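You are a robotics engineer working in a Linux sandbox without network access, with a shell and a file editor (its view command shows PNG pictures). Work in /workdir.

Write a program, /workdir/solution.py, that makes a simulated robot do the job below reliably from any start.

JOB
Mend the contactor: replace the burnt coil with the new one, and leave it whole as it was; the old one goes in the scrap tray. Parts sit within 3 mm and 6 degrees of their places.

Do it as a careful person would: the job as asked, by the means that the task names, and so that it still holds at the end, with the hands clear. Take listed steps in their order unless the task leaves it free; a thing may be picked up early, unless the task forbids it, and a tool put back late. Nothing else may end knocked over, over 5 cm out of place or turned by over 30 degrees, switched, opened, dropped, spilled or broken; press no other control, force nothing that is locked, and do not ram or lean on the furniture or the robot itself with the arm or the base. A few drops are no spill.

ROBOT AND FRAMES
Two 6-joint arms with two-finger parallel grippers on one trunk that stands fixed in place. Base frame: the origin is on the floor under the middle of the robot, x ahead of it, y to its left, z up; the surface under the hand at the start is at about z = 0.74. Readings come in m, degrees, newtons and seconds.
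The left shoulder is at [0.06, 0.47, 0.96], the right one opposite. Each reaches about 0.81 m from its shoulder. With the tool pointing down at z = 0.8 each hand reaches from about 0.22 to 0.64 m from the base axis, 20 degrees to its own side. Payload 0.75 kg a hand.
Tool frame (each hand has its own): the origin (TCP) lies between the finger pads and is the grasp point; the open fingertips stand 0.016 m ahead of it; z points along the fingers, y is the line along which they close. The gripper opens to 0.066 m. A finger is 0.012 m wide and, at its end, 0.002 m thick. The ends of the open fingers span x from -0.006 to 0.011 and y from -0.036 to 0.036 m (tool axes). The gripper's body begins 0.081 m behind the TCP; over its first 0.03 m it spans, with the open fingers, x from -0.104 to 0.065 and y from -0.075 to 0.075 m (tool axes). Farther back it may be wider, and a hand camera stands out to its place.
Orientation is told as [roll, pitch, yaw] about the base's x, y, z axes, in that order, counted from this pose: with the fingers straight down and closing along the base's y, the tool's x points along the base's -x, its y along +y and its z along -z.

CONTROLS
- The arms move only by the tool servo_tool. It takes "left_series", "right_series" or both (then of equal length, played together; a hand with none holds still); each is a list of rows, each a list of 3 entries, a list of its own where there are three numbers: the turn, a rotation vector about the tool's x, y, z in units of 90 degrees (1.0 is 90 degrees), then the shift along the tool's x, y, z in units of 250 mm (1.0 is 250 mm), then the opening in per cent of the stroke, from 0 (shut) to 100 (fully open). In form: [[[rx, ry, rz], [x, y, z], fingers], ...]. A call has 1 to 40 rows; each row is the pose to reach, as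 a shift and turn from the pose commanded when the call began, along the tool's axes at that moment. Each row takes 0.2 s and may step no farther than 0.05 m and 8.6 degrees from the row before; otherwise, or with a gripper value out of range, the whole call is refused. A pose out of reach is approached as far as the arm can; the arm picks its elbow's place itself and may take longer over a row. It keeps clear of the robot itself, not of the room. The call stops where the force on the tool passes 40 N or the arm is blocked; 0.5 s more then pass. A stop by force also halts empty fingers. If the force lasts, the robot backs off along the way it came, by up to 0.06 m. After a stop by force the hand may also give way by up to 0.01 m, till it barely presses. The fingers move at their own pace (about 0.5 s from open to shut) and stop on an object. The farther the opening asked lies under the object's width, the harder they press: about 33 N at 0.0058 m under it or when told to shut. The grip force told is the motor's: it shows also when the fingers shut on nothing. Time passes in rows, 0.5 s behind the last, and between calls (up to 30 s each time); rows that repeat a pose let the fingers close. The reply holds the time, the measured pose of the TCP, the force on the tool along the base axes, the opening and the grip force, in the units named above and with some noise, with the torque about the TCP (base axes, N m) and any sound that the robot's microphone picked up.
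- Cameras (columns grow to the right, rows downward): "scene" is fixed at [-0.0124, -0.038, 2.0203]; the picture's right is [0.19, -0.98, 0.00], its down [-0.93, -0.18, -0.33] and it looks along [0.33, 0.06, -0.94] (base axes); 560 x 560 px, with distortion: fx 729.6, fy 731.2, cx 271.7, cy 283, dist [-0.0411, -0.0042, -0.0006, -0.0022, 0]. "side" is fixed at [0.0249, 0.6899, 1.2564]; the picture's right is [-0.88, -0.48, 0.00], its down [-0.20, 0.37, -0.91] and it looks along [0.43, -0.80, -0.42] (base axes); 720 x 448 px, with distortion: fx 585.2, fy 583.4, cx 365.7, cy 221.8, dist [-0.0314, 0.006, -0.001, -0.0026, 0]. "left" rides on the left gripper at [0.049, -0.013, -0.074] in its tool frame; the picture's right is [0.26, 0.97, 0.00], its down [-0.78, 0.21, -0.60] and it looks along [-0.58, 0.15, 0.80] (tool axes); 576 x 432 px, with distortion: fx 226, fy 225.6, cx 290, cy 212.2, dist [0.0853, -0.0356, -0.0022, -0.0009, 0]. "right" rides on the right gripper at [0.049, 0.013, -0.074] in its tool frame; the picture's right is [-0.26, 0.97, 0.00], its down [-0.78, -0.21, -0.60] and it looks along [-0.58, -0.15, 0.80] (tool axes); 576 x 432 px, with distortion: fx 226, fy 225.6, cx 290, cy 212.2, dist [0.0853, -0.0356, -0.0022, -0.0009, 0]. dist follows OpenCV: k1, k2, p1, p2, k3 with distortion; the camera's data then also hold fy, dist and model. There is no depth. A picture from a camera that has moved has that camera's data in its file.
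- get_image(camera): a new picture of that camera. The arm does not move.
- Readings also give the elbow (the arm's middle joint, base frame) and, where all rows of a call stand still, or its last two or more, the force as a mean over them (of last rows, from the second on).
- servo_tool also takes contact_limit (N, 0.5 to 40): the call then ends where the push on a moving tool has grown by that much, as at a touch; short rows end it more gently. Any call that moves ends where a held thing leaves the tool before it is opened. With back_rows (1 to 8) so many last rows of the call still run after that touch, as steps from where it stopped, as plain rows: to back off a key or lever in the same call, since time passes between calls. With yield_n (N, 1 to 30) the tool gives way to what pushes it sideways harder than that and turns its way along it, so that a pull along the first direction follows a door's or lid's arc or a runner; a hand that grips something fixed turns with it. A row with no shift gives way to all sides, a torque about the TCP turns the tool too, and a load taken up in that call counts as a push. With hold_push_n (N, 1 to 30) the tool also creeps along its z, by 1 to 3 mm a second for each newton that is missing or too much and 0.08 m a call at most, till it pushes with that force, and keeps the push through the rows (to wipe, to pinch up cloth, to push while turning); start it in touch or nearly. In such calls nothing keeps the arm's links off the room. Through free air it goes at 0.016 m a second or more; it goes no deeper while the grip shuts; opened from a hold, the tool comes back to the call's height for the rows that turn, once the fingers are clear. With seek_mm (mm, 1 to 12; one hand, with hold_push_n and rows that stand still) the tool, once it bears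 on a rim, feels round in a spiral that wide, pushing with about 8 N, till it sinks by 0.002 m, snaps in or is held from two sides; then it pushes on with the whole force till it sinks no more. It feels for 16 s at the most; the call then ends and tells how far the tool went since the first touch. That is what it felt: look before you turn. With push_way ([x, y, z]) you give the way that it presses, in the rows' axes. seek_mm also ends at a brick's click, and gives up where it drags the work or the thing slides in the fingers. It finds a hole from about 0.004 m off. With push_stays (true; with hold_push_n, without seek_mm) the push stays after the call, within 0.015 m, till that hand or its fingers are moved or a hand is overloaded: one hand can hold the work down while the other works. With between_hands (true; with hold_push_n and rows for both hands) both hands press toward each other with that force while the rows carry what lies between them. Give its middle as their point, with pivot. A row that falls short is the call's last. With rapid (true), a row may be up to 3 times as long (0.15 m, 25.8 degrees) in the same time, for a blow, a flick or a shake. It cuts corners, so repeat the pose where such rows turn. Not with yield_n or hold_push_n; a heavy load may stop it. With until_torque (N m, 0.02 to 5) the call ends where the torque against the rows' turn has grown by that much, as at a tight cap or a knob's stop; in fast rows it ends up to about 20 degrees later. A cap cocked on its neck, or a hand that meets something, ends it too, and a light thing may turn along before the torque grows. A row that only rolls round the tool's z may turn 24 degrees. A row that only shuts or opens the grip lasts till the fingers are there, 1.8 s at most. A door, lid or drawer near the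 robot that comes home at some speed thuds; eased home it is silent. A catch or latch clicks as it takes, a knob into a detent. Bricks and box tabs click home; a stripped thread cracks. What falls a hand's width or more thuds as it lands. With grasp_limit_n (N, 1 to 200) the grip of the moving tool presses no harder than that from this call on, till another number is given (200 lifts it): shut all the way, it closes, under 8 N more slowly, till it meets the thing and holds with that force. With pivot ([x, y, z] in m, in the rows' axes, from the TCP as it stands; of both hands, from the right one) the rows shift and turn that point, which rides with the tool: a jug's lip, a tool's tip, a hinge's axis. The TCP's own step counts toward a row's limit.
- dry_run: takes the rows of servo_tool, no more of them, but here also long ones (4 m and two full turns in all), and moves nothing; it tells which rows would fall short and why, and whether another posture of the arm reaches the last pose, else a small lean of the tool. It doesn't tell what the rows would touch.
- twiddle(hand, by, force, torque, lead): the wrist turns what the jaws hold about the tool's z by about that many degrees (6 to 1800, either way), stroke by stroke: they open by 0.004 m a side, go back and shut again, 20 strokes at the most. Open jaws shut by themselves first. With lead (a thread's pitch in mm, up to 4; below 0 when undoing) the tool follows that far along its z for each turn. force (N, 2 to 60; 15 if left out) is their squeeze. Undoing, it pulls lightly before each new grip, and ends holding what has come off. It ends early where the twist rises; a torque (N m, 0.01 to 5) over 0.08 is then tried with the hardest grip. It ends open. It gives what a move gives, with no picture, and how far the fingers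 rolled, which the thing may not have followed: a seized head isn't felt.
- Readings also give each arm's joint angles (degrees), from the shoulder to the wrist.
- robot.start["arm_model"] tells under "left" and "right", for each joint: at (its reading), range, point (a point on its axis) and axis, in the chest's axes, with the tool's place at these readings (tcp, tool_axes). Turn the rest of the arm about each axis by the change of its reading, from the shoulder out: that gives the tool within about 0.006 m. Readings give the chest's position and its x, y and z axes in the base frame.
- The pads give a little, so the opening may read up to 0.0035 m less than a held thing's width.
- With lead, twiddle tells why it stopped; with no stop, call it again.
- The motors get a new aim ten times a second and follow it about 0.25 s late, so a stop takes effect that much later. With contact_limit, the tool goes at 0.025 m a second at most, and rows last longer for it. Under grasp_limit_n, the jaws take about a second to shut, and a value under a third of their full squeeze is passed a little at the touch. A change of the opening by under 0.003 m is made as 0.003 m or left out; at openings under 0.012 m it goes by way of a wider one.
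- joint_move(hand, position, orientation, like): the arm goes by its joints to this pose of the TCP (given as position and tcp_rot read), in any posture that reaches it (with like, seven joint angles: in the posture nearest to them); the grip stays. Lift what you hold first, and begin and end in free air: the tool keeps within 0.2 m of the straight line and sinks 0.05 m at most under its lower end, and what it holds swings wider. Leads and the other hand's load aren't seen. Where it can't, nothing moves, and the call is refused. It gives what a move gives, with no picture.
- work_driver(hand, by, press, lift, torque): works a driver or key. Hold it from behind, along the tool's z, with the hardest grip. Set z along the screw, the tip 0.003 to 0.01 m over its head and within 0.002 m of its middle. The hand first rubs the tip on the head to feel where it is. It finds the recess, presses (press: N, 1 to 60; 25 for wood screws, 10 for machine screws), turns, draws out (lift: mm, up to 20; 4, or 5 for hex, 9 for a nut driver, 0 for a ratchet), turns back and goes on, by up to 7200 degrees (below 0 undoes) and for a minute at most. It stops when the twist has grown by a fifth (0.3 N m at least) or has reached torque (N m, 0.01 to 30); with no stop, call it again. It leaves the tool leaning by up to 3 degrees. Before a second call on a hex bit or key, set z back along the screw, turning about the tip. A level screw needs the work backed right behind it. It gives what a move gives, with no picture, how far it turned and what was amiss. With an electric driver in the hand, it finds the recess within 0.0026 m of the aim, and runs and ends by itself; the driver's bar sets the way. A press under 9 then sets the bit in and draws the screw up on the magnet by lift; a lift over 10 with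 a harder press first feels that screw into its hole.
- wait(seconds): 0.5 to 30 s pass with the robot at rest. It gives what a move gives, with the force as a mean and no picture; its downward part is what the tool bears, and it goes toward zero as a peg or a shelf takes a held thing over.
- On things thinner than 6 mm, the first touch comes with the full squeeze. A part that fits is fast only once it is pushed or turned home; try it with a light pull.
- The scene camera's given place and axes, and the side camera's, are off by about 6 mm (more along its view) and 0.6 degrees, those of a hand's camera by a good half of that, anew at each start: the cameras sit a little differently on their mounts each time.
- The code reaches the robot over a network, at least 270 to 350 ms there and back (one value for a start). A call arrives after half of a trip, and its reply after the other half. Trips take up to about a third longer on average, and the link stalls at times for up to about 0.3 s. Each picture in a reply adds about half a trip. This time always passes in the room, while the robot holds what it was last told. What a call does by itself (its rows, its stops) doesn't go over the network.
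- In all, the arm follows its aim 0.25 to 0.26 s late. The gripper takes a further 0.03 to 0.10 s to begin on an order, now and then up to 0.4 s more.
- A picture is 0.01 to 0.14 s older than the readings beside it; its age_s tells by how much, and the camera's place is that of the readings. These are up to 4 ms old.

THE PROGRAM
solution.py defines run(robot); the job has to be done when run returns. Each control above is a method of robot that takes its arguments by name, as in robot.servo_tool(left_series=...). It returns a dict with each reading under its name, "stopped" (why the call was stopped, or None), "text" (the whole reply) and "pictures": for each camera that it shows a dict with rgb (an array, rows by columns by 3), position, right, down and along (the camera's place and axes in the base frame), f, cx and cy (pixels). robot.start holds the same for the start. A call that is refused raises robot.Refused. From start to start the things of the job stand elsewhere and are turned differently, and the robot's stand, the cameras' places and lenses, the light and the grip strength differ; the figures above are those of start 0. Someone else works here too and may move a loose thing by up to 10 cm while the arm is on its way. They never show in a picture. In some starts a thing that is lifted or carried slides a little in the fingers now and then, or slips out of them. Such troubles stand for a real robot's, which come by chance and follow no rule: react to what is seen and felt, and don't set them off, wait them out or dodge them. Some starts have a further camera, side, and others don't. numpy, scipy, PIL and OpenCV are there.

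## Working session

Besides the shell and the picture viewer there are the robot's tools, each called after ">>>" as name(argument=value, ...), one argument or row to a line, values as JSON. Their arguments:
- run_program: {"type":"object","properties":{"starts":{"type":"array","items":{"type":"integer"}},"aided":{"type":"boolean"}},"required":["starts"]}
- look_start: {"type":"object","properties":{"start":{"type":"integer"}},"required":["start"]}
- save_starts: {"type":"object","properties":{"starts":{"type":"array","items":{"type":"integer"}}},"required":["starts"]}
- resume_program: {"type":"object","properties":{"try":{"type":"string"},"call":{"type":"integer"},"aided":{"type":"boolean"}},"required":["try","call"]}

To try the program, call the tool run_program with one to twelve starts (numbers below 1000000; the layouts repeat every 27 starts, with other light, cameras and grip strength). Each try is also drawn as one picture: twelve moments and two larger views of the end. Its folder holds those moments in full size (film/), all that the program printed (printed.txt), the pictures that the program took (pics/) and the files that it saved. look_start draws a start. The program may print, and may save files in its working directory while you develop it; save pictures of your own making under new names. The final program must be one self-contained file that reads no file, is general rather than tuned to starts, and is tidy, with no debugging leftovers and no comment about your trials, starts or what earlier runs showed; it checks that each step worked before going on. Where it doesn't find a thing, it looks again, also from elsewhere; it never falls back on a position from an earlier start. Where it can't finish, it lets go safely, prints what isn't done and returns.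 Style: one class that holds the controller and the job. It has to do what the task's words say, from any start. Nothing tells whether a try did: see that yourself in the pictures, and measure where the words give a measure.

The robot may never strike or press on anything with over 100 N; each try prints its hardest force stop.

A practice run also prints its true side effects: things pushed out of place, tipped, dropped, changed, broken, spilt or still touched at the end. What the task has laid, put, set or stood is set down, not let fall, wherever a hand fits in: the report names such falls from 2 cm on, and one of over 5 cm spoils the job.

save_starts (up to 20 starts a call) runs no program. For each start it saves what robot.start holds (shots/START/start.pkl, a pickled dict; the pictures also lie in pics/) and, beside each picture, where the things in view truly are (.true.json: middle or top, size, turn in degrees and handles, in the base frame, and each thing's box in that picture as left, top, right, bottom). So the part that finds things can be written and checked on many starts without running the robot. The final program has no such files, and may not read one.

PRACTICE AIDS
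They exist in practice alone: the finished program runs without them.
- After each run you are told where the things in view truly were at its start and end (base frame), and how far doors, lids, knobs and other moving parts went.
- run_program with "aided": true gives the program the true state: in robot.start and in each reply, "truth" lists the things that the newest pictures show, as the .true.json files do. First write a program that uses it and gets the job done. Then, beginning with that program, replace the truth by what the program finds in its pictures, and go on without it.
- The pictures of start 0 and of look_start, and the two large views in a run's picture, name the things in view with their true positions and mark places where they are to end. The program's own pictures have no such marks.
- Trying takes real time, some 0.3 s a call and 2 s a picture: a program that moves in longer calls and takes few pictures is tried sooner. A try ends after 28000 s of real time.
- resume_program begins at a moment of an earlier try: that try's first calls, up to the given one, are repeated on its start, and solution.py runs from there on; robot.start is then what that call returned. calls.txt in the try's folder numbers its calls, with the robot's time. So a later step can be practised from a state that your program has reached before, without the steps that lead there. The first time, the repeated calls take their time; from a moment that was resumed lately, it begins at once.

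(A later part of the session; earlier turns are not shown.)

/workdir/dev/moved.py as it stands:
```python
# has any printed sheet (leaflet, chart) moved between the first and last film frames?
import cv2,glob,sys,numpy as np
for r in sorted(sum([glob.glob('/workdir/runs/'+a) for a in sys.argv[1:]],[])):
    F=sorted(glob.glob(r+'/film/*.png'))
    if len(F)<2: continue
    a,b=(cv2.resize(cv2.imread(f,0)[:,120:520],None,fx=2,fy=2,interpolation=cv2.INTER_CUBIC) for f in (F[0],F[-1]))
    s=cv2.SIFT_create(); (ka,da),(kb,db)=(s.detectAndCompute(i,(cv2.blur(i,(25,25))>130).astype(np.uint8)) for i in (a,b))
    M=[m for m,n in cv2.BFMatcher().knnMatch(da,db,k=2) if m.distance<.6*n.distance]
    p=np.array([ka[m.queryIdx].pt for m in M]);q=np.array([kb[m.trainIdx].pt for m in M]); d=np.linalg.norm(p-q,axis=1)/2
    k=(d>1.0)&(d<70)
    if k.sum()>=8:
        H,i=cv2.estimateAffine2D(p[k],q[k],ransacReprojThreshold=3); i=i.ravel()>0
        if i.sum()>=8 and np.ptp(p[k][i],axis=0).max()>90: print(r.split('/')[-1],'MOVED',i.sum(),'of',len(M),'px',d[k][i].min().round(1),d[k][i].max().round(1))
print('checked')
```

View /workdir/pics/m.png

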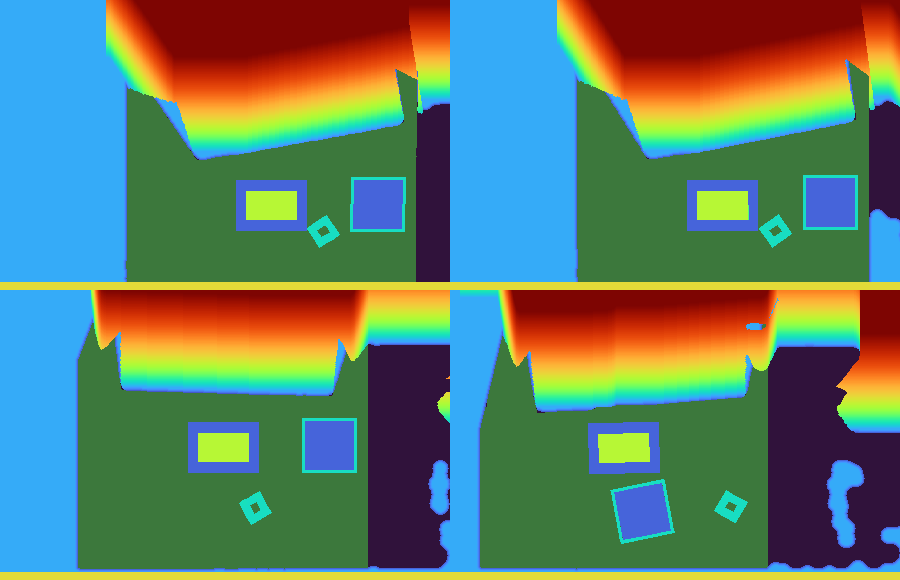

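>>> run_program(
  starts=[111,138,116,143,94,95,96,97,98,99,100,101],
)

```text
start 111: the program ran to its end; ended at 396 s after 240 calls; force stops 0; side effects: none; picture: runs/033_start111/film.png
truly, at the start (base frame, m): new coil middle [0.299, -0.109, 0.755], turned -146.0 degrees; arc cover middle [0.35, -0.005, 0.809], turned -90.0 degrees; burnt coil middle [0.35, -0.005, 0.767], turned -90.0 degrees; scrap tray top [0.355, -0.22, 0.744], turned -90.0 degrees; scrap tray middle [0.355, -0.22, 0.755], turned -90.0 degrees; leaflet middle [0.572, -0.047, 0.873], turned -79.0 degrees; blue plug middle [0.275, -0.421, 0.746], turned -90.0 degrees; brown plug middle [0.235, -0.421, 0.746], turned -90.0 degrees; black plug middle [0.315, -0.433, 0.746], turned -90.0 degrees; green plug middle [0.195, -0.433, 0.746], turned -90.0 degrees
truly, at the end (base frame, m): new coil middle [0.35, -0.005, 0.767], turned -90.0 degrees; arc cover middle [0.35, -0.005, 0.809], turned -90.0 degrees; burnt coil middle [0.356, -0.219, 0.759], turned -135.0 degrees; scrap tray top [0.355, -0.22, 0.744], turned -90.0 degrees; black plug middle [0.315, -0.433, 0.746], turned -90.0 degrees; blue plug middle [0.275, -0.421, 0.746], turned -90.0 degrees; brown plug middle [0.235, -0.421, 0.746], turned -90.0 degrees; green plug middle [0.195, -0.433, 0.746], turned -90.0 degrees; grey plug middle [0.155, -0.445, 0.746], turned -90.0 degrees; scrap tray middle [0.355, -0.22, 0.755], turned -90.0 degrees; wiring chart middle [0.649, -0.52, 0.873], turned -90.0 degrees
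  t=387 call 236 HEARD snap STOP None F=[2.6, -3.0, 22.7] w=0.0
END t 396.2 calls 240 pics 44 cpu 51

start 138: the program ran to its end; ended at 542 s after 300 calls; force stops 0; side effects: none; picture: runs/033_start138/film.png
truly, at the start (base frame, m): new coil middle [0.299, -0.109, 0.755], turned -146.0 degrees; arc cover middle [0.35, -0.005, 0.809], turned -90.0 degrees; burnt coil middle [0.35, -0.005, 0.767], turned -90.0 degrees; scrap tray top [0.355, -0.22, 0.744], turned -90.0 degrees; scrap tray middle [0.355, -0.22, 0.755], turned -90.0 degrees; blue plug middle [0.275, -0.421, 0.746], turned -90.0 degrees; black plug middle [0.315, -0.433, 0.746], turned -90.0 degrees; brown plug middle [0.235, -0.421, 0.746], turned -90.0 degrees; leaflet middle [0.572, -0.046, 0.873], turned -79.0 degrees; green plug middle [0.195, -0.433, 0.746], turned -90.0 degrees
truly, at the end (base frame, m): new coil middle [0.35, -0.004, 0.767], turned -90.0 degrees; arc cover middle [0.35, -0.005, 0.809], turned -90.0 degrees; burnt coil middle [0.355, -0.219, 0.759], turned -135.0 degrees; scrap tray top [0.355, -0.219, 0.744], turned -90.0 degrees; black plug middle [0.315, -0.433, 0.746], turned -90.0 degrees; blue plug middle [0.275, -0.421, 0.746], turned -90.0 degrees; brown plug middle [0.235, -0.421, 0.746], turned -90.0 degrees; green plug middle [0.195, -0.433, 0.746], turned -90.0 degrees; grey plug middle [0.155, -0.445, 0.746], turned -90.0 degrees; wiring chart middle [0.649, -0.52, 0.873], turned -90.0 degrees; scrap tray middle [0.355, -0.219, 0.755], turned -90.0 degrees
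Trouble: the new coil left the fingers.
  t=532 call 296 HEARD snap STOP None F=[-0.6, 1.3, 24.7] w=0.0
END t 541.5 calls 300 pics 52 cpu 88

start 116: the program ran to its end; ended at 414 s after 261 calls; force stops 0; side effects: none; picture: runs/033_start116/film.png
truly, at the start (base frame, m): new coil middle [0.314, -0.069, 0.755], turned 100.0 degrees; arc cover middle [0.4, 0.045, 0.809], turned -90.0 degrees; burnt coil middle [0.4, 0.045, 0.767], turned -90.0 degrees; scrap tray top [0.405, -0.17, 0.744], turned -90.0 degrees; scrap tray middle [0.405, -0.17, 0.755], turned -90.0 degrees; leaflet middle [0.717, 0.089, 0.873], turned -89.0 degrees; brown plug middle [0.285, -0.371, 0.746], turned -90.0 degrees
truly, at the end (base frame, m): new coil middle [0.4, 0.045, 0.767], turned -90.0 degrees; arc cover middle [0.4, 0.045, 0.809], turned -90.0 degrees; burnt coil middle [0.401, -0.168, 0.759], turned -180.0 degrees; scrap tray top [0.406, -0.169, 0.744], turned -90.0 degrees; blue plug middle [0.325, -0.371, 0.746], turned -90.0 degrees; black plug middle [0.365, -0.383, 0.746], turned -90.0 degrees; brown plug middle [0.285, -0.371, 0.746], turned -90.0 degrees; green plug middle [0.245, -0.383, 0.746], turned -90.0 degrees; grey plug middle [0.205, -0.395, 0.746], turned -90.0 degrees; scrap tray middle [0.406, -0.169, 0.755], turned -90.0 degrees; wiring chart middle [0.699, -0.47, 0.873], turned -90.0 degrees
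  t=405 call 257 HEARD snap STOP None F=[0.0, 2.9, 22.3] w=0.0
END t 413.8 calls 261 pics 46 cpu 53

start 143: the program ran to its end; ended at 429 s after 263 calls; force stops 0; side effects: none; picture: runs/033_start143/film.png
truly, at the start (base frame, m): new coil middle [0.314, -0.069, 0.755], turned 100.0 degrees; arc cover middle [0.4, 0.045, 0.809], turned -90.0 degrees; burnt coil middle [0.4, 0.045, 0.767], turned -90.0 degrees; scrap tray top [0.405, -0.17, 0.744], turned -90.0 degrees; scrap tray middle [0.405, -0.17, 0.755], turned -90.0 degrees; brown plug middle [0.285, -0.371, 0.746], turned -90.0 degrees; blue plug middle [0.325, -0.371, 0.746], turned -90.0 degrees; green plug middle [0.245, -0.383, 0.746], turned -90.0 degrees
truly, at the end (base frame, m): new coil middle [0.4, 0.045, 0.767], turned -90.0 degrees; arc cover middle [0.4, 0.045, 0.809], turned -90.0 degrees; burnt coil middle [0.404, -0.171, 0.759], turned 135.0 degrees; scrap tray top [0.405, -0.17, 0.744], turned -90.0 degrees; black plug middle [0.365, -0.383, 0.746], turned -90.0 degrees; blue plug middle [0.325, -0.371, 0.746], turned -90.0 degrees; brown plug middle [0.285, -0.371, 0.746], turned -90.0 degrees; green plug middle [0.245, -0.383, 0.746], turned -90.0 degrees; grey plug middle [0.205, -0.395, 0.746], turned -90.0 degrees; scrap tray middle [0.405, -0.17, 0.755], turned -90.0 degrees; wiring chart middle [0.699, -0.47, 0.873], turned -90.0 degrees
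  t=419 call 259 HEARD snap STOP None F=[3.7, -1.8, 22.0] w=0.0
END t 428.3 calls 263 pics 49 cpu 57

start 94: the program ran to its end; ended at 425 s after 273 calls; force stops 0; side effects: none; picture: runs/033_start94/film.png
truly, at the start (base frame, m): new coil middle [0.414, 0.008, 0.755], turned 75.0 degrees; arc cover middle [0.55, 0.195, 0.809], turned -90.0 degrees; burnt coil middle [0.55, 0.195, 0.767], turned -90.0 degrees; scrap tray top [0.542, 0.047, 0.744], turned 68.0 degrees; scrap tray middle [0.542, 0.047, 0.755], turned 68.0 degrees; green plug middle [0.395, -0.233, 0.746], turned -90.0 degrees; brown plug middle [0.435, -0.221, 0.746], turned -90.0 degrees; grey plug middle [0.355, -0.245, 0.746], turned -90.0 degrees; blue plug middle [0.475, -0.221, 0.746], turned -90.0 degrees; black plug middle [0.515, -0.233, 0.746], turned -90.0 degrees; leaflet middle [0.783, 0.144, 0.873], turned -79.0 degrees
truly, at the end (base frame, m): new coil middle [0.551, 0.195, 0.767], turned -90.0 degrees; arc cover middle [0.55, 0.195, 0.809], turned -90.0 degrees; burnt coil middle [0.54, 0.045, 0.759], turned -37.0 degrees; scrap tray top [0.542, 0.047, 0.744], turned 68.0 degrees; grey plug middle [0.355, -0.245, 0.746], turned -90.0 degrees; green plug middle [0.395, -0.233, 0.746], turned -90.0 degrees; brown plug middle [0.435, -0.221, 0.746], turned -90.0 degrees; blue plug middle [0.475, -0.221, 0.746], turned -90.0 degrees; black plug middle [0.515, -0.233, 0.746], turned -90.0 degrees
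  t=416 call 269 HEARD snap STOP None F=[-19.9, 10.3, 19.0] w=0.0
END t 424.9 calls 273 pics 45 cpu 51

start 95: the program ran to its end; ended at 380 s after 250 calls; force stops 0; side effects: none; picture: runs/033_start95/film.png
truly, at the start (base frame, m): new coil middle [0.324, -0.018, 0.755], turned 28.0 degrees; arc cover middle [0.45, 0.145, 0.809], turned -90.0 degrees; burnt coil middle [0.45, 0.145, 0.767], turned -90.0 degrees; scrap tray top [0.455, -0.07, 0.744], turned -90.0 degrees; scrap tray middle [0.455, -0.07, 0.755], turned -90.0 degrees; brown plug middle [0.335, -0.271, 0.746], turned -90.0 degrees; blue plug middle [0.375, -0.271, 0.746], turned -90.0 degrees; green plug middle [0.295, -0.283, 0.746], turned -90.0 degrees; black plug middle [0.415, -0.283, 0.746], turned -90.0 degrees; grey plug middle [0.255, -0.295, 0.746], turned -90.0 degrees; leaflet middle [0.684, 0.131, 0.873], turned -95.0 degrees
truly, at the end (base frame, m): new coil middle [0.451, 0.144, 0.767], turned -90.0 degrees; arc cover middle [0.45, 0.145, 0.809], turned -90.0 degrees; burnt coil middle [0.454, -0.072, 0.759], turned 44.0 degrees; scrap tray top [0.455, -0.07, 0.744], turned -90.0 degrees; grey plug middle [0.255, -0.295, 0.746], turned -90.0 degrees; green plug middle [0.295, -0.283, 0.746], turned -90.0 degrees; brown plug middle [0.335, -0.271, 0.746], turned -90.0 degrees; blue plug middle [0.375, -0.271, 0.746], turned -90.0 degrees; black plug middle [0.415, -0.283, 0.746], turned -90.0 degrees
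  t=371 call 246 HEARD snap STOP None F=[0.6, 0.0, 21.7] w=0.0
END t 380.2 calls 250 pics 47 cpu 50

start 96: the program ran to its end; ended at 599 s after 359 calls; force stops 0; side effects: none; picture: runs/033_start96/film.png
truly, at the start (base frame, m): new coil middle [0.357, -0.118, 0.755], turned 119.0 degrees; arc cover middle [0.45, 0.045, 0.809], turned -90.0 degrees; burnt coil middle [0.45, 0.045, 0.767], turned -90.0 degrees; scrap tray top [0.331, 0.011, 0.744], turned 87.0 degrees; scrap tray middle [0.331, 0.011, 0.755], turned 87.0 degrees; brown plug middle [0.335, -0.371, 0.746], turned -90.0 degrees; blue plug middle [0.375, -0.371, 0.746], turned -90.0 degrees; green plug middle [0.295, -0.383, 0.746], turned -90.0 degrees; black plug middle [0.415, -0.383, 0.746], turned -90.0 degrees; grey plug middle [0.255, -0.395, 0.746], turned -90.0 degrees
truly, at the end (base frame, m): new coil middle [0.451, 0.044, 0.767], turned -90.0 degrees; arc cover middle [0.45, 0.045, 0.809], turned -90.0 degrees; burnt coil middle [0.331, 0.011, 0.759], turned -63.0 degrees; scrap tray top [0.331, 0.011, 0.744], turned 87.0 degrees; green plug middle [0.295, -0.383, 0.746], turned -90.0 degrees; brown plug middle [0.335, -0.371, 0.746], turned -90.0 degrees; grey plug middle [0.255, -0.395, 0.746], turned -90.0 degrees; blue plug middle [0.375, -0.371, 0.746], turned -90.0 degrees; black plug middle [0.415, -0.383, 0.746], turned -90.0 degrees; wiring chart middle [0.749, -0.47, 0.873], turned -90.0 degrees
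Trouble: the armature left the fingers.
Trouble: the armature is not where it was expected.
  t=589 call 355 HEARD snap STOP None F=[-6.6, 9.2, 17.4] w=0.0
END t 598.5 calls 359 pics 64 cpu 83

start 97: the program ran to its end; ended at 443 s after 268 calls; force stops 0; side effects: none; picture: runs/033_start97/film.png
truly, at the start (base frame, m): new coil middle [0.314, -0.221, 0.755], turned 91.0 degrees; arc cover middle [0.4, 0.045, 0.809], turned -90.0 degrees; burnt coil middle [0.4, 0.045, 0.767], turned -90.0 degrees; scrap tray top [0.373, -0.114, 0.744], turned -84.0 degrees; scrap tray middle [0.373, -0.114, 0.755], turned -84.0 degrees; blue plug middle [0.325, -0.371, 0.746], turned -90.0 degrees; brown plug middle [0.285, -0.371, 0.746], turned -90.0 degrees; black plug middle [0.365, -0.383, 0.746], turned -90.0 degrees; green plug middle [0.245, -0.383, 0.746], turned -90.0 degrees; grey plug middle [0.205, -0.395, 0.746], turned -90.0 degrees; leaflet middle [0.672, 0.016, 0.873], turned -89.0 degrees
truly, at the end (base frame, m): new coil middle [0.401, 0.046, 0.767], turned -90.0 degrees; arc cover middle [0.4, 0.045, 0.809], turned -90.0 degrees; burnt coil middle [0.369, -0.114, 0.759], turned -174.0 degrees; scrap tray top [0.373, -0.114, 0.744], turned -84.0 degrees; black plug middle [0.365, -0.383, 0.746], turned -90.0 degrees; blue plug middle [0.325, -0.371, 0.746], turned -90.0 degrees; brown plug middle [0.285, -0.371, 0.746], turned -90.0 degrees; green plug middle [0.245, -0.383, 0.746], turned -90.0 degrees; grey plug middle [0.205, -0.395, 0.746], turned -90.0 degrees; wiring chart middle [0.699, -0.47, 0.873], turned -90.0 degrees; scrap tray middle [0.373, -0.114, 0.755], turned -84.0 degrees
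Trouble: the armature left the fingers.
  t=434 call 264 HEARD snap STOP None F=[6.6, -6.8, 23.5] w=0.0
END t 443.1 calls 268 pics 49 cpu 56

start 98: the program ran to its end; ended at 354 s after 241 calls; force stops 0; side effects: none; picture: runs/033_start98/film.png
truly, at the start (base frame, m): new coil middle [0.333, 0.179, 0.755], turned -134.0 degrees; arc cover middle [0.45, 0.195, 0.809], turned -90.0 degrees; burnt coil middle [0.45, 0.195, 0.767], turned -90.0 degrees; scrap tray top [0.343, -0.031, 0.744], turned 131.0 degrees; scrap tray middle [0.343, -0.031, 0.755], turned 131.0 degrees; brown plug middle [0.335, -0.221, 0.746], turned -90.0 degrees; green plug middle [0.295, -0.233, 0.746], turned -90.0 degrees; leaflet middle [0.65, 0.141, 0.873], turned -80.0 degrees; blue plug middle [0.375, -0.221, 0.746], turned -90.0 degrees; grey plug middle [0.255, -0.245, 0.746], turned -90.0 degrees; black plug middle [0.415, -0.233, 0.746], turned -90.0 degrees
truly, at the end (base frame, m): new coil middle [0.45, 0.195, 0.767], turned -90.0 degrees; arc cover middle [0.45, 0.195, 0.809], turned -90.0 degrees; burnt coil middle [0.342, -0.029, 0.759], turned -64.0 degrees; scrap tray top [0.343, -0.032, 0.744], turned 131.0 degrees; grey plug middle [0.255, -0.245, 0.746], turned -90.0 degrees; green plug middle [0.295, -0.233, 0.746], turned -90.0 degrees; brown plug middle [0.335, -0.221, 0.746], turned -90.0 degrees; black plug middle [0.415, -0.233, 0.746], turned -90.0 degrees; blue plug middle [0.375, -0.221, 0.746], turned -90.0 degrees
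  t=346 call 237 HEARD snap STOP None F=[3.9, -1.5, 25.0] w=0.0
END t 354.1 calls 241 pics 46 cpu 49

start 99: the program ran to its end; ended at 620 s after 334 calls; force stops 0; side effects: none; picture: runs/033_start99/film.png
truly, at the start (base frame, m): new coil middle [0.321, 0.001, 0.755], turned -28.0 degrees; arc cover middle [0.5, 0.145, 0.809], turned -90.0 degrees; burnt coil middle [0.5, 0.145, 0.767], turned -90.0 degrees; scrap tray top [0.505, -0.07, 0.744], turned -90.0 degrees; scrap tray middle [0.505, -0.07, 0.755], turned -90.0 degrees; brown plug middle [0.385, -0.271, 0.746], turned -90.0 degrees; green plug middle [0.345, -0.283, 0.746], turned -90.0 degrees; blue plug middle [0.425, -0.271, 0.746], turned -90.0 degrees; grey plug middle [0.305, -0.295, 0.746], turned -90.0 degrees; black plug middle [0.465, -0.283, 0.746], turned -90.0 degrees
truly, at the end (base frame, m): new coil middle [0.501, 0.144, 0.767], turned -90.0 degrees; arc cover middle [0.5, 0.145, 0.809], turned -90.0 degrees; burnt coil middle [0.52, -0.068, 0.759], turned 2.0 degrees; scrap tray top [0.505, -0.07, 0.744], turned -90.0 degrees; grey plug middle [0.305, -0.295, 0.746], turned -90.0 degrees; green plug middle [0.345, -0.283, 0.746], turned -90.0 degrees; brown plug middle [0.385, -0.271, 0.746], turned -90.0 degrees; blue plug middle [0.425, -0.271, 0.746], turned -90.0 degrees; black plug middle [0.465, -0.283, 0.746], turned -90.0 degrees
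Trouble: the burnt coil is not where it was expected.
  t=611 call 330 HEARD snap STOP None F=[-6.7, 4.4, 24.5] w=0.0
END t 619.7 calls 334 pics 61 cpu 138

start 100: the program ran to its end; ended at 395 s after 247 calls; force stops 0; side effects: none; picture: runs/033_start100/film.png
truly, at the start (base frame, m): new coil middle [0.475, 0.024, 0.755], turned -57.0 degrees; arc cover middle [0.35, 0.045, 0.809], turned -90.0 degrees; burnt coil middle [0.35, 0.045, 0.767], turned -90.0 degrees; scrap tray top [0.357, -0.1, 0.744], turned 73.0 degrees; scrap tray middle [0.357, -0.1, 0.755], turned 73.0 degrees; blue plug middle [0.275, -0.371, 0.746], turned -90.0 degrees; black plug middle [0.315, -0.383, 0.746], turned -90.0 degrees; brown plug middle [0.235, -0.371, 0.746], turned -90.0 degrees; leaflet middle [0.661, 0.042, 0.873], turned -95.0 degrees; green plug middle [0.195, -0.383, 0.746], turned -90.0 degrees
truly, at the end (base frame, m): new coil middle [0.351, 0.045, 0.767], turned -90.0 degrees; arc cover middle [0.35, 0.045, 0.809], turned -90.0 degrees; burnt coil middle [0.357, -0.104, 0.759], turned -123.0 degrees; scrap tray top [0.358, -0.099, 0.744], turned 73.0 degrees; black plug middle [0.315, -0.383, 0.746], turned -90.0 degrees; blue plug middle [0.275, -0.371, 0.746], turned -90.0 degrees; brown plug middle [0.235, -0.371, 0.746], turned -90.0 degrees; green plug middle [0.195, -0.383, 0.746], turned -90.0 degrees; grey plug middle [0.155, -0.395, 0.746], turned -90.0 degrees; wiring chart middle [0.649, -0.47, 0.873], turned -90.0 degrees; scrap tray middle [0.358, -0.099, 0.755], turned 73.0 degrees
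Trouble: the carrier is not where it was expected.
  t=386 call 243 HEARD snap STOP None F=[-8.5, 15.0, 19.7] w=0.0
END t 395.3 calls 247 pics 46 cpu 58

start 101: the program ran to its end; ended at 450 s after 297 calls; force stops 1, the hardest at 40 N; side effects: ct armature is still touched; picture: runs/033_start101/film.png
truly, at the start (base frame, m): new coil middle [0.286, -0.177, 0.755], turned 87.0 degrees; arc cover middle [0.45, 0.045, 0.809], turned -90.0 degrees; burnt coil middle [0.45, 0.045, 0.767], turned -90.0 degrees; scrap tray top [0.455, -0.17, 0.744], turned -90.0 degrees; scrap tray middle [0.455, -0.17, 0.755], turned -90.0 degrees; blue plug middle [0.375, -0.371, 0.746], turned -90.0 degrees; brown plug middle [0.335, -0.371, 0.746], turned -90.0 degrees; black plug middle [0.415, -0.383, 0.746], turned -90.0 degrees; green plug middle [0.295, -0.383, 0.746], turned -90.0 degrees; grey plug middle [0.255, -0.395, 0.746], turned -90.0 degrees; leaflet middle [0.714, 0.009, 0.873], turned -98.0 degrees
truly, at the end (base frame, m): new coil middle [0.45, 0.045, 0.767], turned -90.0 degrees; iron armature middle [0.451, 0.044, 0.865], turned -90.0 degrees; contact carrier middle [0.419, 0.23, 0.75], turned -91.0 degrees; arc cover middle [0.296, 0.148, 0.757], turned -91.0 degrees; burnt coil middle [0.456, -0.171, 0.759], turned -150.0 degrees; scrap tray top [0.455, -0.17, 0.744], turned -90.0 degrees; green plug middle [0.295, -0.383, 0.746], turned -90.0 degrees; brown plug middle [0.335, -0.371, 0.746], turned -90.0 degrees; scrap tray middle [0.455, -0.17, 0.755], turned -90.0 degrees; grey plug middle [0.255, -0.395, 0.746], turned -90.0 degrees; blue plug middle [0.375, -0.371, 0.746], turned -90.0 degrees; black plug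 middle [0.415, -0.383, 0.746], turned -90.0 degrees; leaflet middle [0.714, 0.009, 0.873], turned -98.0 degrees; wiring chart middle [0.749, -0.47, 0.873], turned -90.0 degrees
Trouble: there is no room to set down the armature.
Trouble: there is no room to set down the armature.
Trouble: there is no room to set down the armature.
Trouble: there is no room to set down the armature.
Trouble: there is no room to set down the armature.
Not done: armature to seat, carrier to seat, cover to seat
END t 449.8 calls 297 pics 66 cpu 72
```

```bash
cd /workdir && python3 dev/moved.py '032*'
```

```text
checked
```

```bash
cd /workdir && python3 dev/moved.py '033*'; sed -n '/armature->seat/,$p' runs/033_start101/log.txt | grep -v "   fit" | grep -v "mv t.*nudge" | cut -c1-230 | head -75
```

```text
checked
t=306 call 187 p33 PLAN armature->seat left via=seat up=[0. 0. 1.]>[0. 0. 1.] from [301.01 -58.6  763.77] lean 20 span 0.520 roll 39 to [451.49  38.99 809.87] lean 20 span 0.536 roll 57
     mv t=311 travel n=11 z=82.7 e=[ 1.47 -0.94  0.75] want=[-19.2   -6.15  13.64   2.78 -14.39 -17.38] miss=[ 0.09 -0.02 -0.01 -0.15 -0.41  0.58] F=[11.4, -18.9, -5.3]
     mv t=314 glide n=5 z=44.4 e=[-1.06 -0.03  1.42] want=[-0.7   5.68 -2.38 -0.69 -2.88  0.05] miss=[-0.04 -0.23  0.16 -0.22  0.08 -0.95] F=[-8.3, 16.4, 3.2]
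  t=319 descend touch=False e=[-0.96 -0.24 -0.37] F=[-6.9, 11.8, 5.4]
  t=322 grip 19.5 F=[-2.1, 3.6, 4.1] skew=[ 2.04 -2.4  -3.89] off=[ -0.93 -10.19   1.7 ]
     mv t=324 glide n=3 z=38.3 e=[-0.2  1.1 -3.8] want=[ 0.   -2.28  0.06  0.83  2.13 -1.06] miss=[-0.02  0.41 -0.08  0.26  0.05 -0.64] F=[4.4, -6.3, -11.3]
     mv t=328 travel n=12 z=88.9 e=[-1.59  0.58 -3.56] want=[19.98 -1.96 -8.35 -4.05 15.66 18.86] miss=[-0.08  0.35 -0.04  0.15  0.26 -0.16] F=[-2.4, 1.4, 2.2]
  t=328 p36 grip moved [ 0.99 -0.56 -3.06] [-0.49  2.32 -0.35]
     mv t=331 glide n=1 z=81.8 e=[ 0.01 -1.19  0.32] want=[ 0.73  0.67  1.12 -3.75 -2.93  3.75] miss=[-0.17  0.11 -0.32  0.34  0.1  -0.35] F=[4.0, -3.9, 3.3]
     mv t=345 line_up n=1 z=76.1 e=[ 2.05 -0.76  3.64] want=[ 0.    1.09 -0.    0.   -0.    0.  ] miss=[-0.02 -0.61  0.55  0.   -1.06 -0.3 ] F=[5.2, -3.0, 6.1]
  t=345 p39 entered [ 0.77  0.62 11.56] [-0.28 -0.33  0.67]
     mv t=350 sink n=12 z=76.7 e=[3.55 1.06 5.1 ] want=[-0.04  1.07 -1.22  0.1   0.66  0.45] miss=[ 0.39 -0.31 -0.36 -0.19  0.37  0.45] F=[-19.3, 16.4, 4.6]
  t=352 descend touch=True e=[ 3.55  0.21 20.16] F=[-8.6, 10.3, 7.6]
     mv t=356 sink n=12 z=76.9 e=[1.19 0.81 4.7 ] want=[-0.37  0.24  0.36  0.43 -0.7  -0.51] miss=[ 0.08 -0.67  0.35  0.17 -0.18  0.01] F=[-16.1, 14.8, 3.9]
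  t=358 descend touch=True e=[ 3.45 -0.09 20.46] F=[-12.1, 12.9, 6.8]
     mv t=363 sink n=12 z=77.2 e=[2.97 0.81 4.7 ] want=[-0.37  0.58 -0.37  0.78  0.03 -0.87] miss=[ 0.22 -0.35 -0.27  0.21  0.23  0.17] F=[-15.5, 14.7, 4.3]
  t=365 descend touch=True e=[ 4.75  0.51 19.96] F=[-15.4, 16.0, 7.1]
     mv t=369 sink n=12 z=76.5 e=[-0.09  1.66  4.5 ] want=[-0.37  0.23  0.52 -0.03 -0.86  0.34] miss=[ 0.15 -0.61  0.24  0.02  0.46 -0.14] F=[-25.5, 23.8, 6.9]
  t=371 descend touch=True e=[ 4.85 -0.49 20.66] F=[-19.5, 21.5, 7.6]
  t=371 sunk False [ 4.76 -0.63 12.68] [-0.63  0.3  -0.09]
     mv t=374 glide n=3 z=89.1 e=[ 2.15 -1.29  0.66] want=[-0.66 -1.88  0.99  1.55  0.96 -1.9 ] miss=[ 0.07  0.09 -0.18 -0.27 -0.45  0.3 ] F=[19.2, -16.9, -8.1]
     mv t=384 line_up n=1 z=75.9 e=[-0.75 -0.51  3.05] want=[ 0.    0.93  0.   -0.    0.    0.  ] miss=[ 0.01 -0.33  0.08 -0.3   0.24  0.3 ] F=[4.4, -4.8, 3.1]
  t=384 p42 entered [-1.63  0.86 10.96] [ 0.09 -0.01 -0.45]
     mv t=388 sink n=12 z=74.1 e=[-0.41  1.1   2.7 ] want=[ 0.14  0.93 -1.01 -0.03 -0.44 -0.23] miss=[ 0.07 -0.29 -0.03  0.13  0.6  -0.47] F=[-21.0, 21.3, 8.0]
  t=391 descend touch=True e=[ 1.29  0.15 16.86] F=[-18.0, 20.0, 13.9]
  t=395 call 249 HEARD None STOP stopped in row 12 (left hand): the force on the tool passed its limit at 40 N (the readings are from after the stop); the commanded pose is now the measured one F=[11.3, -9.3, 3.6] w=19.4
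     mv t=395 sink n=12 z=73.2 e=[-1.27  1.15  3.9 ] want=[-0.33  0.38  0.09  0.73 -0.97 -0.23] miss=[ 0.07 -0.6   0.37 -0.11  0.42 -0.07] F=[11.3, -9.3, 3.6]
Trouble: stopped in row 12 (left hand): the force on the tool passed its limit at 40 N (the readings are from after the stop); the commanded pose is now the measured one.
     mv t=398 glide n=4 z=93.8 e=[-2.5  1.2 -9.4] want=[ 0.   -2.64 -1.16  1.05  3.5  -1.82] miss=[-0.12  0.81  0.21  0.16 -0.09  0.22] F=[-0.9, 0.2, -11.4]
  t=398 p43 grip moved [-0.59  0.73  1.76] [-0.46 -0.85  0.52]
Trouble: there is no room to set down the armature.
     mv t=402 glide n=4 z=125.6 e=[-0.7  0.7 -0.4] want=[ 0.   -2.33 -1.72  0.92  3.75 -1.77] miss=[ 0.03 -0.32  0.73 -0.2  -0.57 -0.33] F=[-1.8, 2.9, -10.7]
Trouble: there is no room to set down the armature.
Trouble: there is no room to set down the armature.
Trouble: there is no room to set down the armature.
Trouble: there is no room to set down the armature.
Trouble: there is no room to set down the armature.
Trouble: there is no room to set down the armature.
Trouble: there is no room to set down the armature.
Trouble: there is no room to set down the armature.
Trouble: there is no room to set down the armature.
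Trouble: there is no room to set down the armature.
Trouble: there is no room to set down the armature.
Trouble: there is no room to set down the armature.
Trouble: there is no room to set down the armature.
Trouble: there is no room to set down the armature.
Trouble: there is no room to set down the armature.
Trouble: there is no room to set down the armature.
Trouble: there is no room to set down the armature.
Trouble: there is no room to set down the armature.
Trouble: there is no room to set down the armature.
Trouble: there is no room to set down the armature.
Trouble: there is no room to set down the armature.
Trouble: there is no room to set down the armature.
Not done: armature to seat, carrier to seat, cover to seat
END t 449.8 calls 297 pics 66 cpu 72
```

```bash
cd /workdir && wc -l src/*.py && cat src/a_geometry.py
```

```text
  179 src/a_geometry.py
  277 src/b_vision.py
  195 src/c_hand.py
  792 src/d_job.py
 1443 total
"""Mend a contactor: open it, swap its burnt coil for the new one and close it again.

Every thing is known as a set of coloured boxes. The scene camera finds the things, and the hand
cameras fit their edges to a fraction of a millimetre for each grasp and each insertion.
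Lengths are in metres and angles in radians, except in the tables of shapes (millimetres).
"""
from contextlib import suppress
from functools import partial
from types import SimpleNamespace

import cv2
import numpy as np
from scipy.spatial.transform import Rotation

MM, DEG = 0.001, np.pi / 180
TABLE = 0.74
UP = np.array([0.0, 0.0, 1.0])


# ---------------------------------------------------------------- poses (4 x 4, or stacks of them)

def pose(rotvec=(0, 0, 0), position=(0, 0, 0)):
    rotvec, position = np.broadcast_arrays(np.array(rotvec, float), np.array(position, float))
    out = np.zeros(rotvec.shape[:-1] + (4, 4))
    turns = Rotation.from_rotvec(rotvec.reshape(-1, 3).copy()).as_matrix()
    out[..., :3, :3] = turns.reshape(rotvec.shape + (3,))
    out[..., :3, 3], out[..., 3, 3] = position, 1
    return out


def turn(axis, angle):
    return pose(np.multiply.outer(angle, np.eye(3)["xyz".index(axis)]))


def shift(position):
    return pose(position=position)


def raised(at, height):
    return shift(np.multiply.outer(height, UP)) @ at


def about(point, rotvec):
    """A turn about an axis through the point."""
    return pose(rotvec, point) @ shift(-np.asarray(point))


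def inverse(at):
    return np.linalg.inv(at)


def apply(at, points):
    return points @ np.swapaxes(at[..., :3, :3], -1, -2) + at[..., None, :3, 3]


def rotvec_of(at):
    return Rotation.from_matrix(at[..., :3, :3]).as_rotvec()


def angle_between(a, b):
    return np.linalg.norm(rotvec_of(inverse(a) @ b), axis=-1)


def wrapped(angle):
    return (angle + np.pi) % (2 * np.pi) - np.pi


def norm(vectors):
    return np.linalg.norm(vectors, axis=-1)


# ---------------------------------------------------------------- the things

COLOURS = dict(mat=(135, 175, 135), shade=(62, 90, 62), steel=(205, 200, 200), pale=(190, 182, 168),
               dark=(62, 60, 60), iron=(105, 102, 100), red=(175, 48, 38), copper=(150, 92, 40),
               brass=(210, 168, 72), brown=(84, 58, 42), blue=(58, 105, 185), beige=(235, 212, 170),
               pink=(250, 135, 120), azure=(135, 165, 235))
TONES = {name: np.sqrt(np.array(rgb, np.float32) + 8) for name, rgb in COLOURS.items()}


def boxes(colour, x, y, z):
    """Boxes mirrored about x = 0 and y = 0; a span is a half width, or (inner, outer)."""
    def spans(span):
        return [(-span, span)] if np.isscalar(span) else [span, (-span[1], -span[0])]
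    return [(colour, sx, sy, z) for sx in spans(x) for sy in spans(y)]


def body(parts, colours, symmetry, pinch=0.0, seat=0.0, rim=0.0, crisp=None):
    """A thing made of boxes, with points along its edges.

    colours are those by which it is spotted, symmetry the number of its like turns about z, pinch
    the height of the fingertips on it, seat the height of its foot in the contactor and rim the
    height at which its foot would land if it missed its guides. Of a rounded thing, crisp picks
    the points at which an edge shows.
    """
    spans = np.array([part[1:] for part in parts], float)
    low, high = spans[..., 0], spans[..., 1]
    paint = np.array([-1] + [list(TONES).index(part[0]) for part in parts])

    def paint_at(points):
        inside = ((points[:, None] > low) & (points[:, None] < high)).all(2)
        return paint[(inside * np.arange(1, len(parts) + 1)).max(1)]

    points, ways = [], []
    for span in spans:
        for axis in np.flatnonzero(span[:, 1] - span[:, 0] >= 3):
            count = int((span[axis, 1] - span[axis, 0]) / 2)
            way, u, v = np.roll(np.eye(3), -axis, 0)
            along = np.outer(np.linspace(*span[axis], 2 * count + 1)[1::2], way)
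            for corner in [u * i + v * j for i in u @ span for j in v @ span]:
                a, b, c, d = (paint_at(along + corner + 0.06 * (i * u + j * v))
                              for i in (-1, 1) for j in (-1, 1))
                flat = (a == b) & (c == d) | (a == c) & (b == d)
                edge = ~flat & (np.min([a, b, c, d], 0) < 0) & (crisp(along + corner) if crisp else True)
                points.append((along + corner)[edge])
                ways.append(np.tile(way, (edge.sum(), 1)))
    points, first = np.unique(np.vstack(points).round(1), axis=0, return_index=True)
    half = np.array([high[:, 0].max(), high[:, 1].max(), high[:, 2].max() / 2]).round() * MM
    return SimpleNamespace(low=low * MM, high=high * MM, points=points * MM,
                           tones=np.array([TONES[part[0]] for part in parts]),
                           ways=np.vstack(ways)[first], half=half, middle=half[2] * UP,
                           colours=colours, symmetry=symmetry,
                           pinch=pinch * MM, seat=seat * MM, rim=rim * MM)


def coil(*colours):
    """A coil; its terminals lie toward -x, as does the contactor's label."""
    colour = colours[0]
    bobbin = [box for x, y, z in ((24, 23, (0.3, 2.3)), (20.6, 19.5, (2.3, 28)), (24, 23, (28, 30)))
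              for box in boxes(colour, (10.5, x), y, z) + boxes(colour, 10.5, (8.5, y), z)]
    terminals = [("brass", (-24.2, -15.1), y, (30, 31.2)) for y in ((-20, -10.2), (10.2, 20))]
    return body(bobbin + terminals, colours, 1, pinch=12, seat=12, rim=46)


BODIES = {
    "base": body(boxes("steel", 50, 70, (0, 4)) + [("brass", (-44.1, -33.4), (-20, 20), (3, 4.02))]
                 + boxes("dark", 28, 50.1, (4, 12)) + boxes("dark", 28, (39, 50.1), (12, 52))
                 + boxes("dark", 23.5, (39, 45.7), (52, 57.7))
                 + boxes("dark", (11, 15.3), (32.5, 39), (12, 54))
                 + boxes("iron", 10, (29.3, 38), (12, 46.1)) + boxes("iron", 9.6, 7.5, (12, 46.1)),
                 ("steel", "pale"), 1),
    "cover": body(boxes("pale", 28, 50, (30, 33)) + boxes("pale", (24.5, 28), 50, (0, 30))
                  + boxes("pale", 24.5, (46.5, 50), (0, 30))
                  + [box for x in (12.1, 16.2, 20.2) for y in (9, (19, 37))
                     for box in boxes("dark", (x - 0.8, x + 0.8), y, (32, 33.02))],
                  ("steel", "pale"), 2, pinch=12, seat=52, rim=58),
    "carrier": body(boxes("red", 16, 31.3, (9, 17.5)) + boxes("red", (10.8, 16), 31.3, (0, 9))
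                    + [box for y in (5, (16, 25.6)) for box in boxes("red", 16, y, (17.5, 20.49))
                       + boxes("copper", 16, y, (20.49, 20.5))],
                    ("red", "copper", "pink", "brown"), 2, pinch=6, seat=53, rim=62),
    "armature": body(boxes("shade", 9.9, 37.9, (0.3, 15.69)) + boxes("iron", 9.9, 37.9, (15.69, 15.7))
                     + [box for y in (1.8, (24.4, 28)) for box in boxes("copper", 9.92, y, (6.2, 9.8))],
                     ("iron", "dark", "steel", "pale"), 2, pinch=6, seat=46.1, rim=58),
    "burnt coil": coil("brown", "dark"),
    "new coil": coil("blue", "azure"),
    "tray": body(boxes("red", 48, 48, (0, 4)) + boxes("red", (49.9, 50), 50, (4, 30))
                 + boxes("red", 50, (49.9, 50), (4, 30))
                 + boxes("red", (50, 54), 54, (29.9, 30)) + boxes("red", 50, (50, 54), (29.9, 30)),
                 ("red", "pink"), 4,
                 crisp=lambda p: (np.abs(p[:, :2]).min(1) < 44) & (np.abs(p[:, 2] - 15) > 14)),
}
TRAY_FLOOR = 4 * MM


def corners(low, high):
    """The eight corners of each box."""
    picks = np.array([[i, j, k] for i in (0, 1) for j in (0, 1) for k in (0, 1)], bool)
    return np.where(picks, high[..., None, :], low[..., None, :])


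def hull_of(name):
    """The corners of the box round a thing, those at its foot coming at the even places."""
    return corners(BODIES[name].middle - BODIES[name].half, BODIES[name].middle + BODIES[name].half)


def middle_of(name, at):
    return apply(at, BODIES[name].middle[None])[..., 0, :]
```

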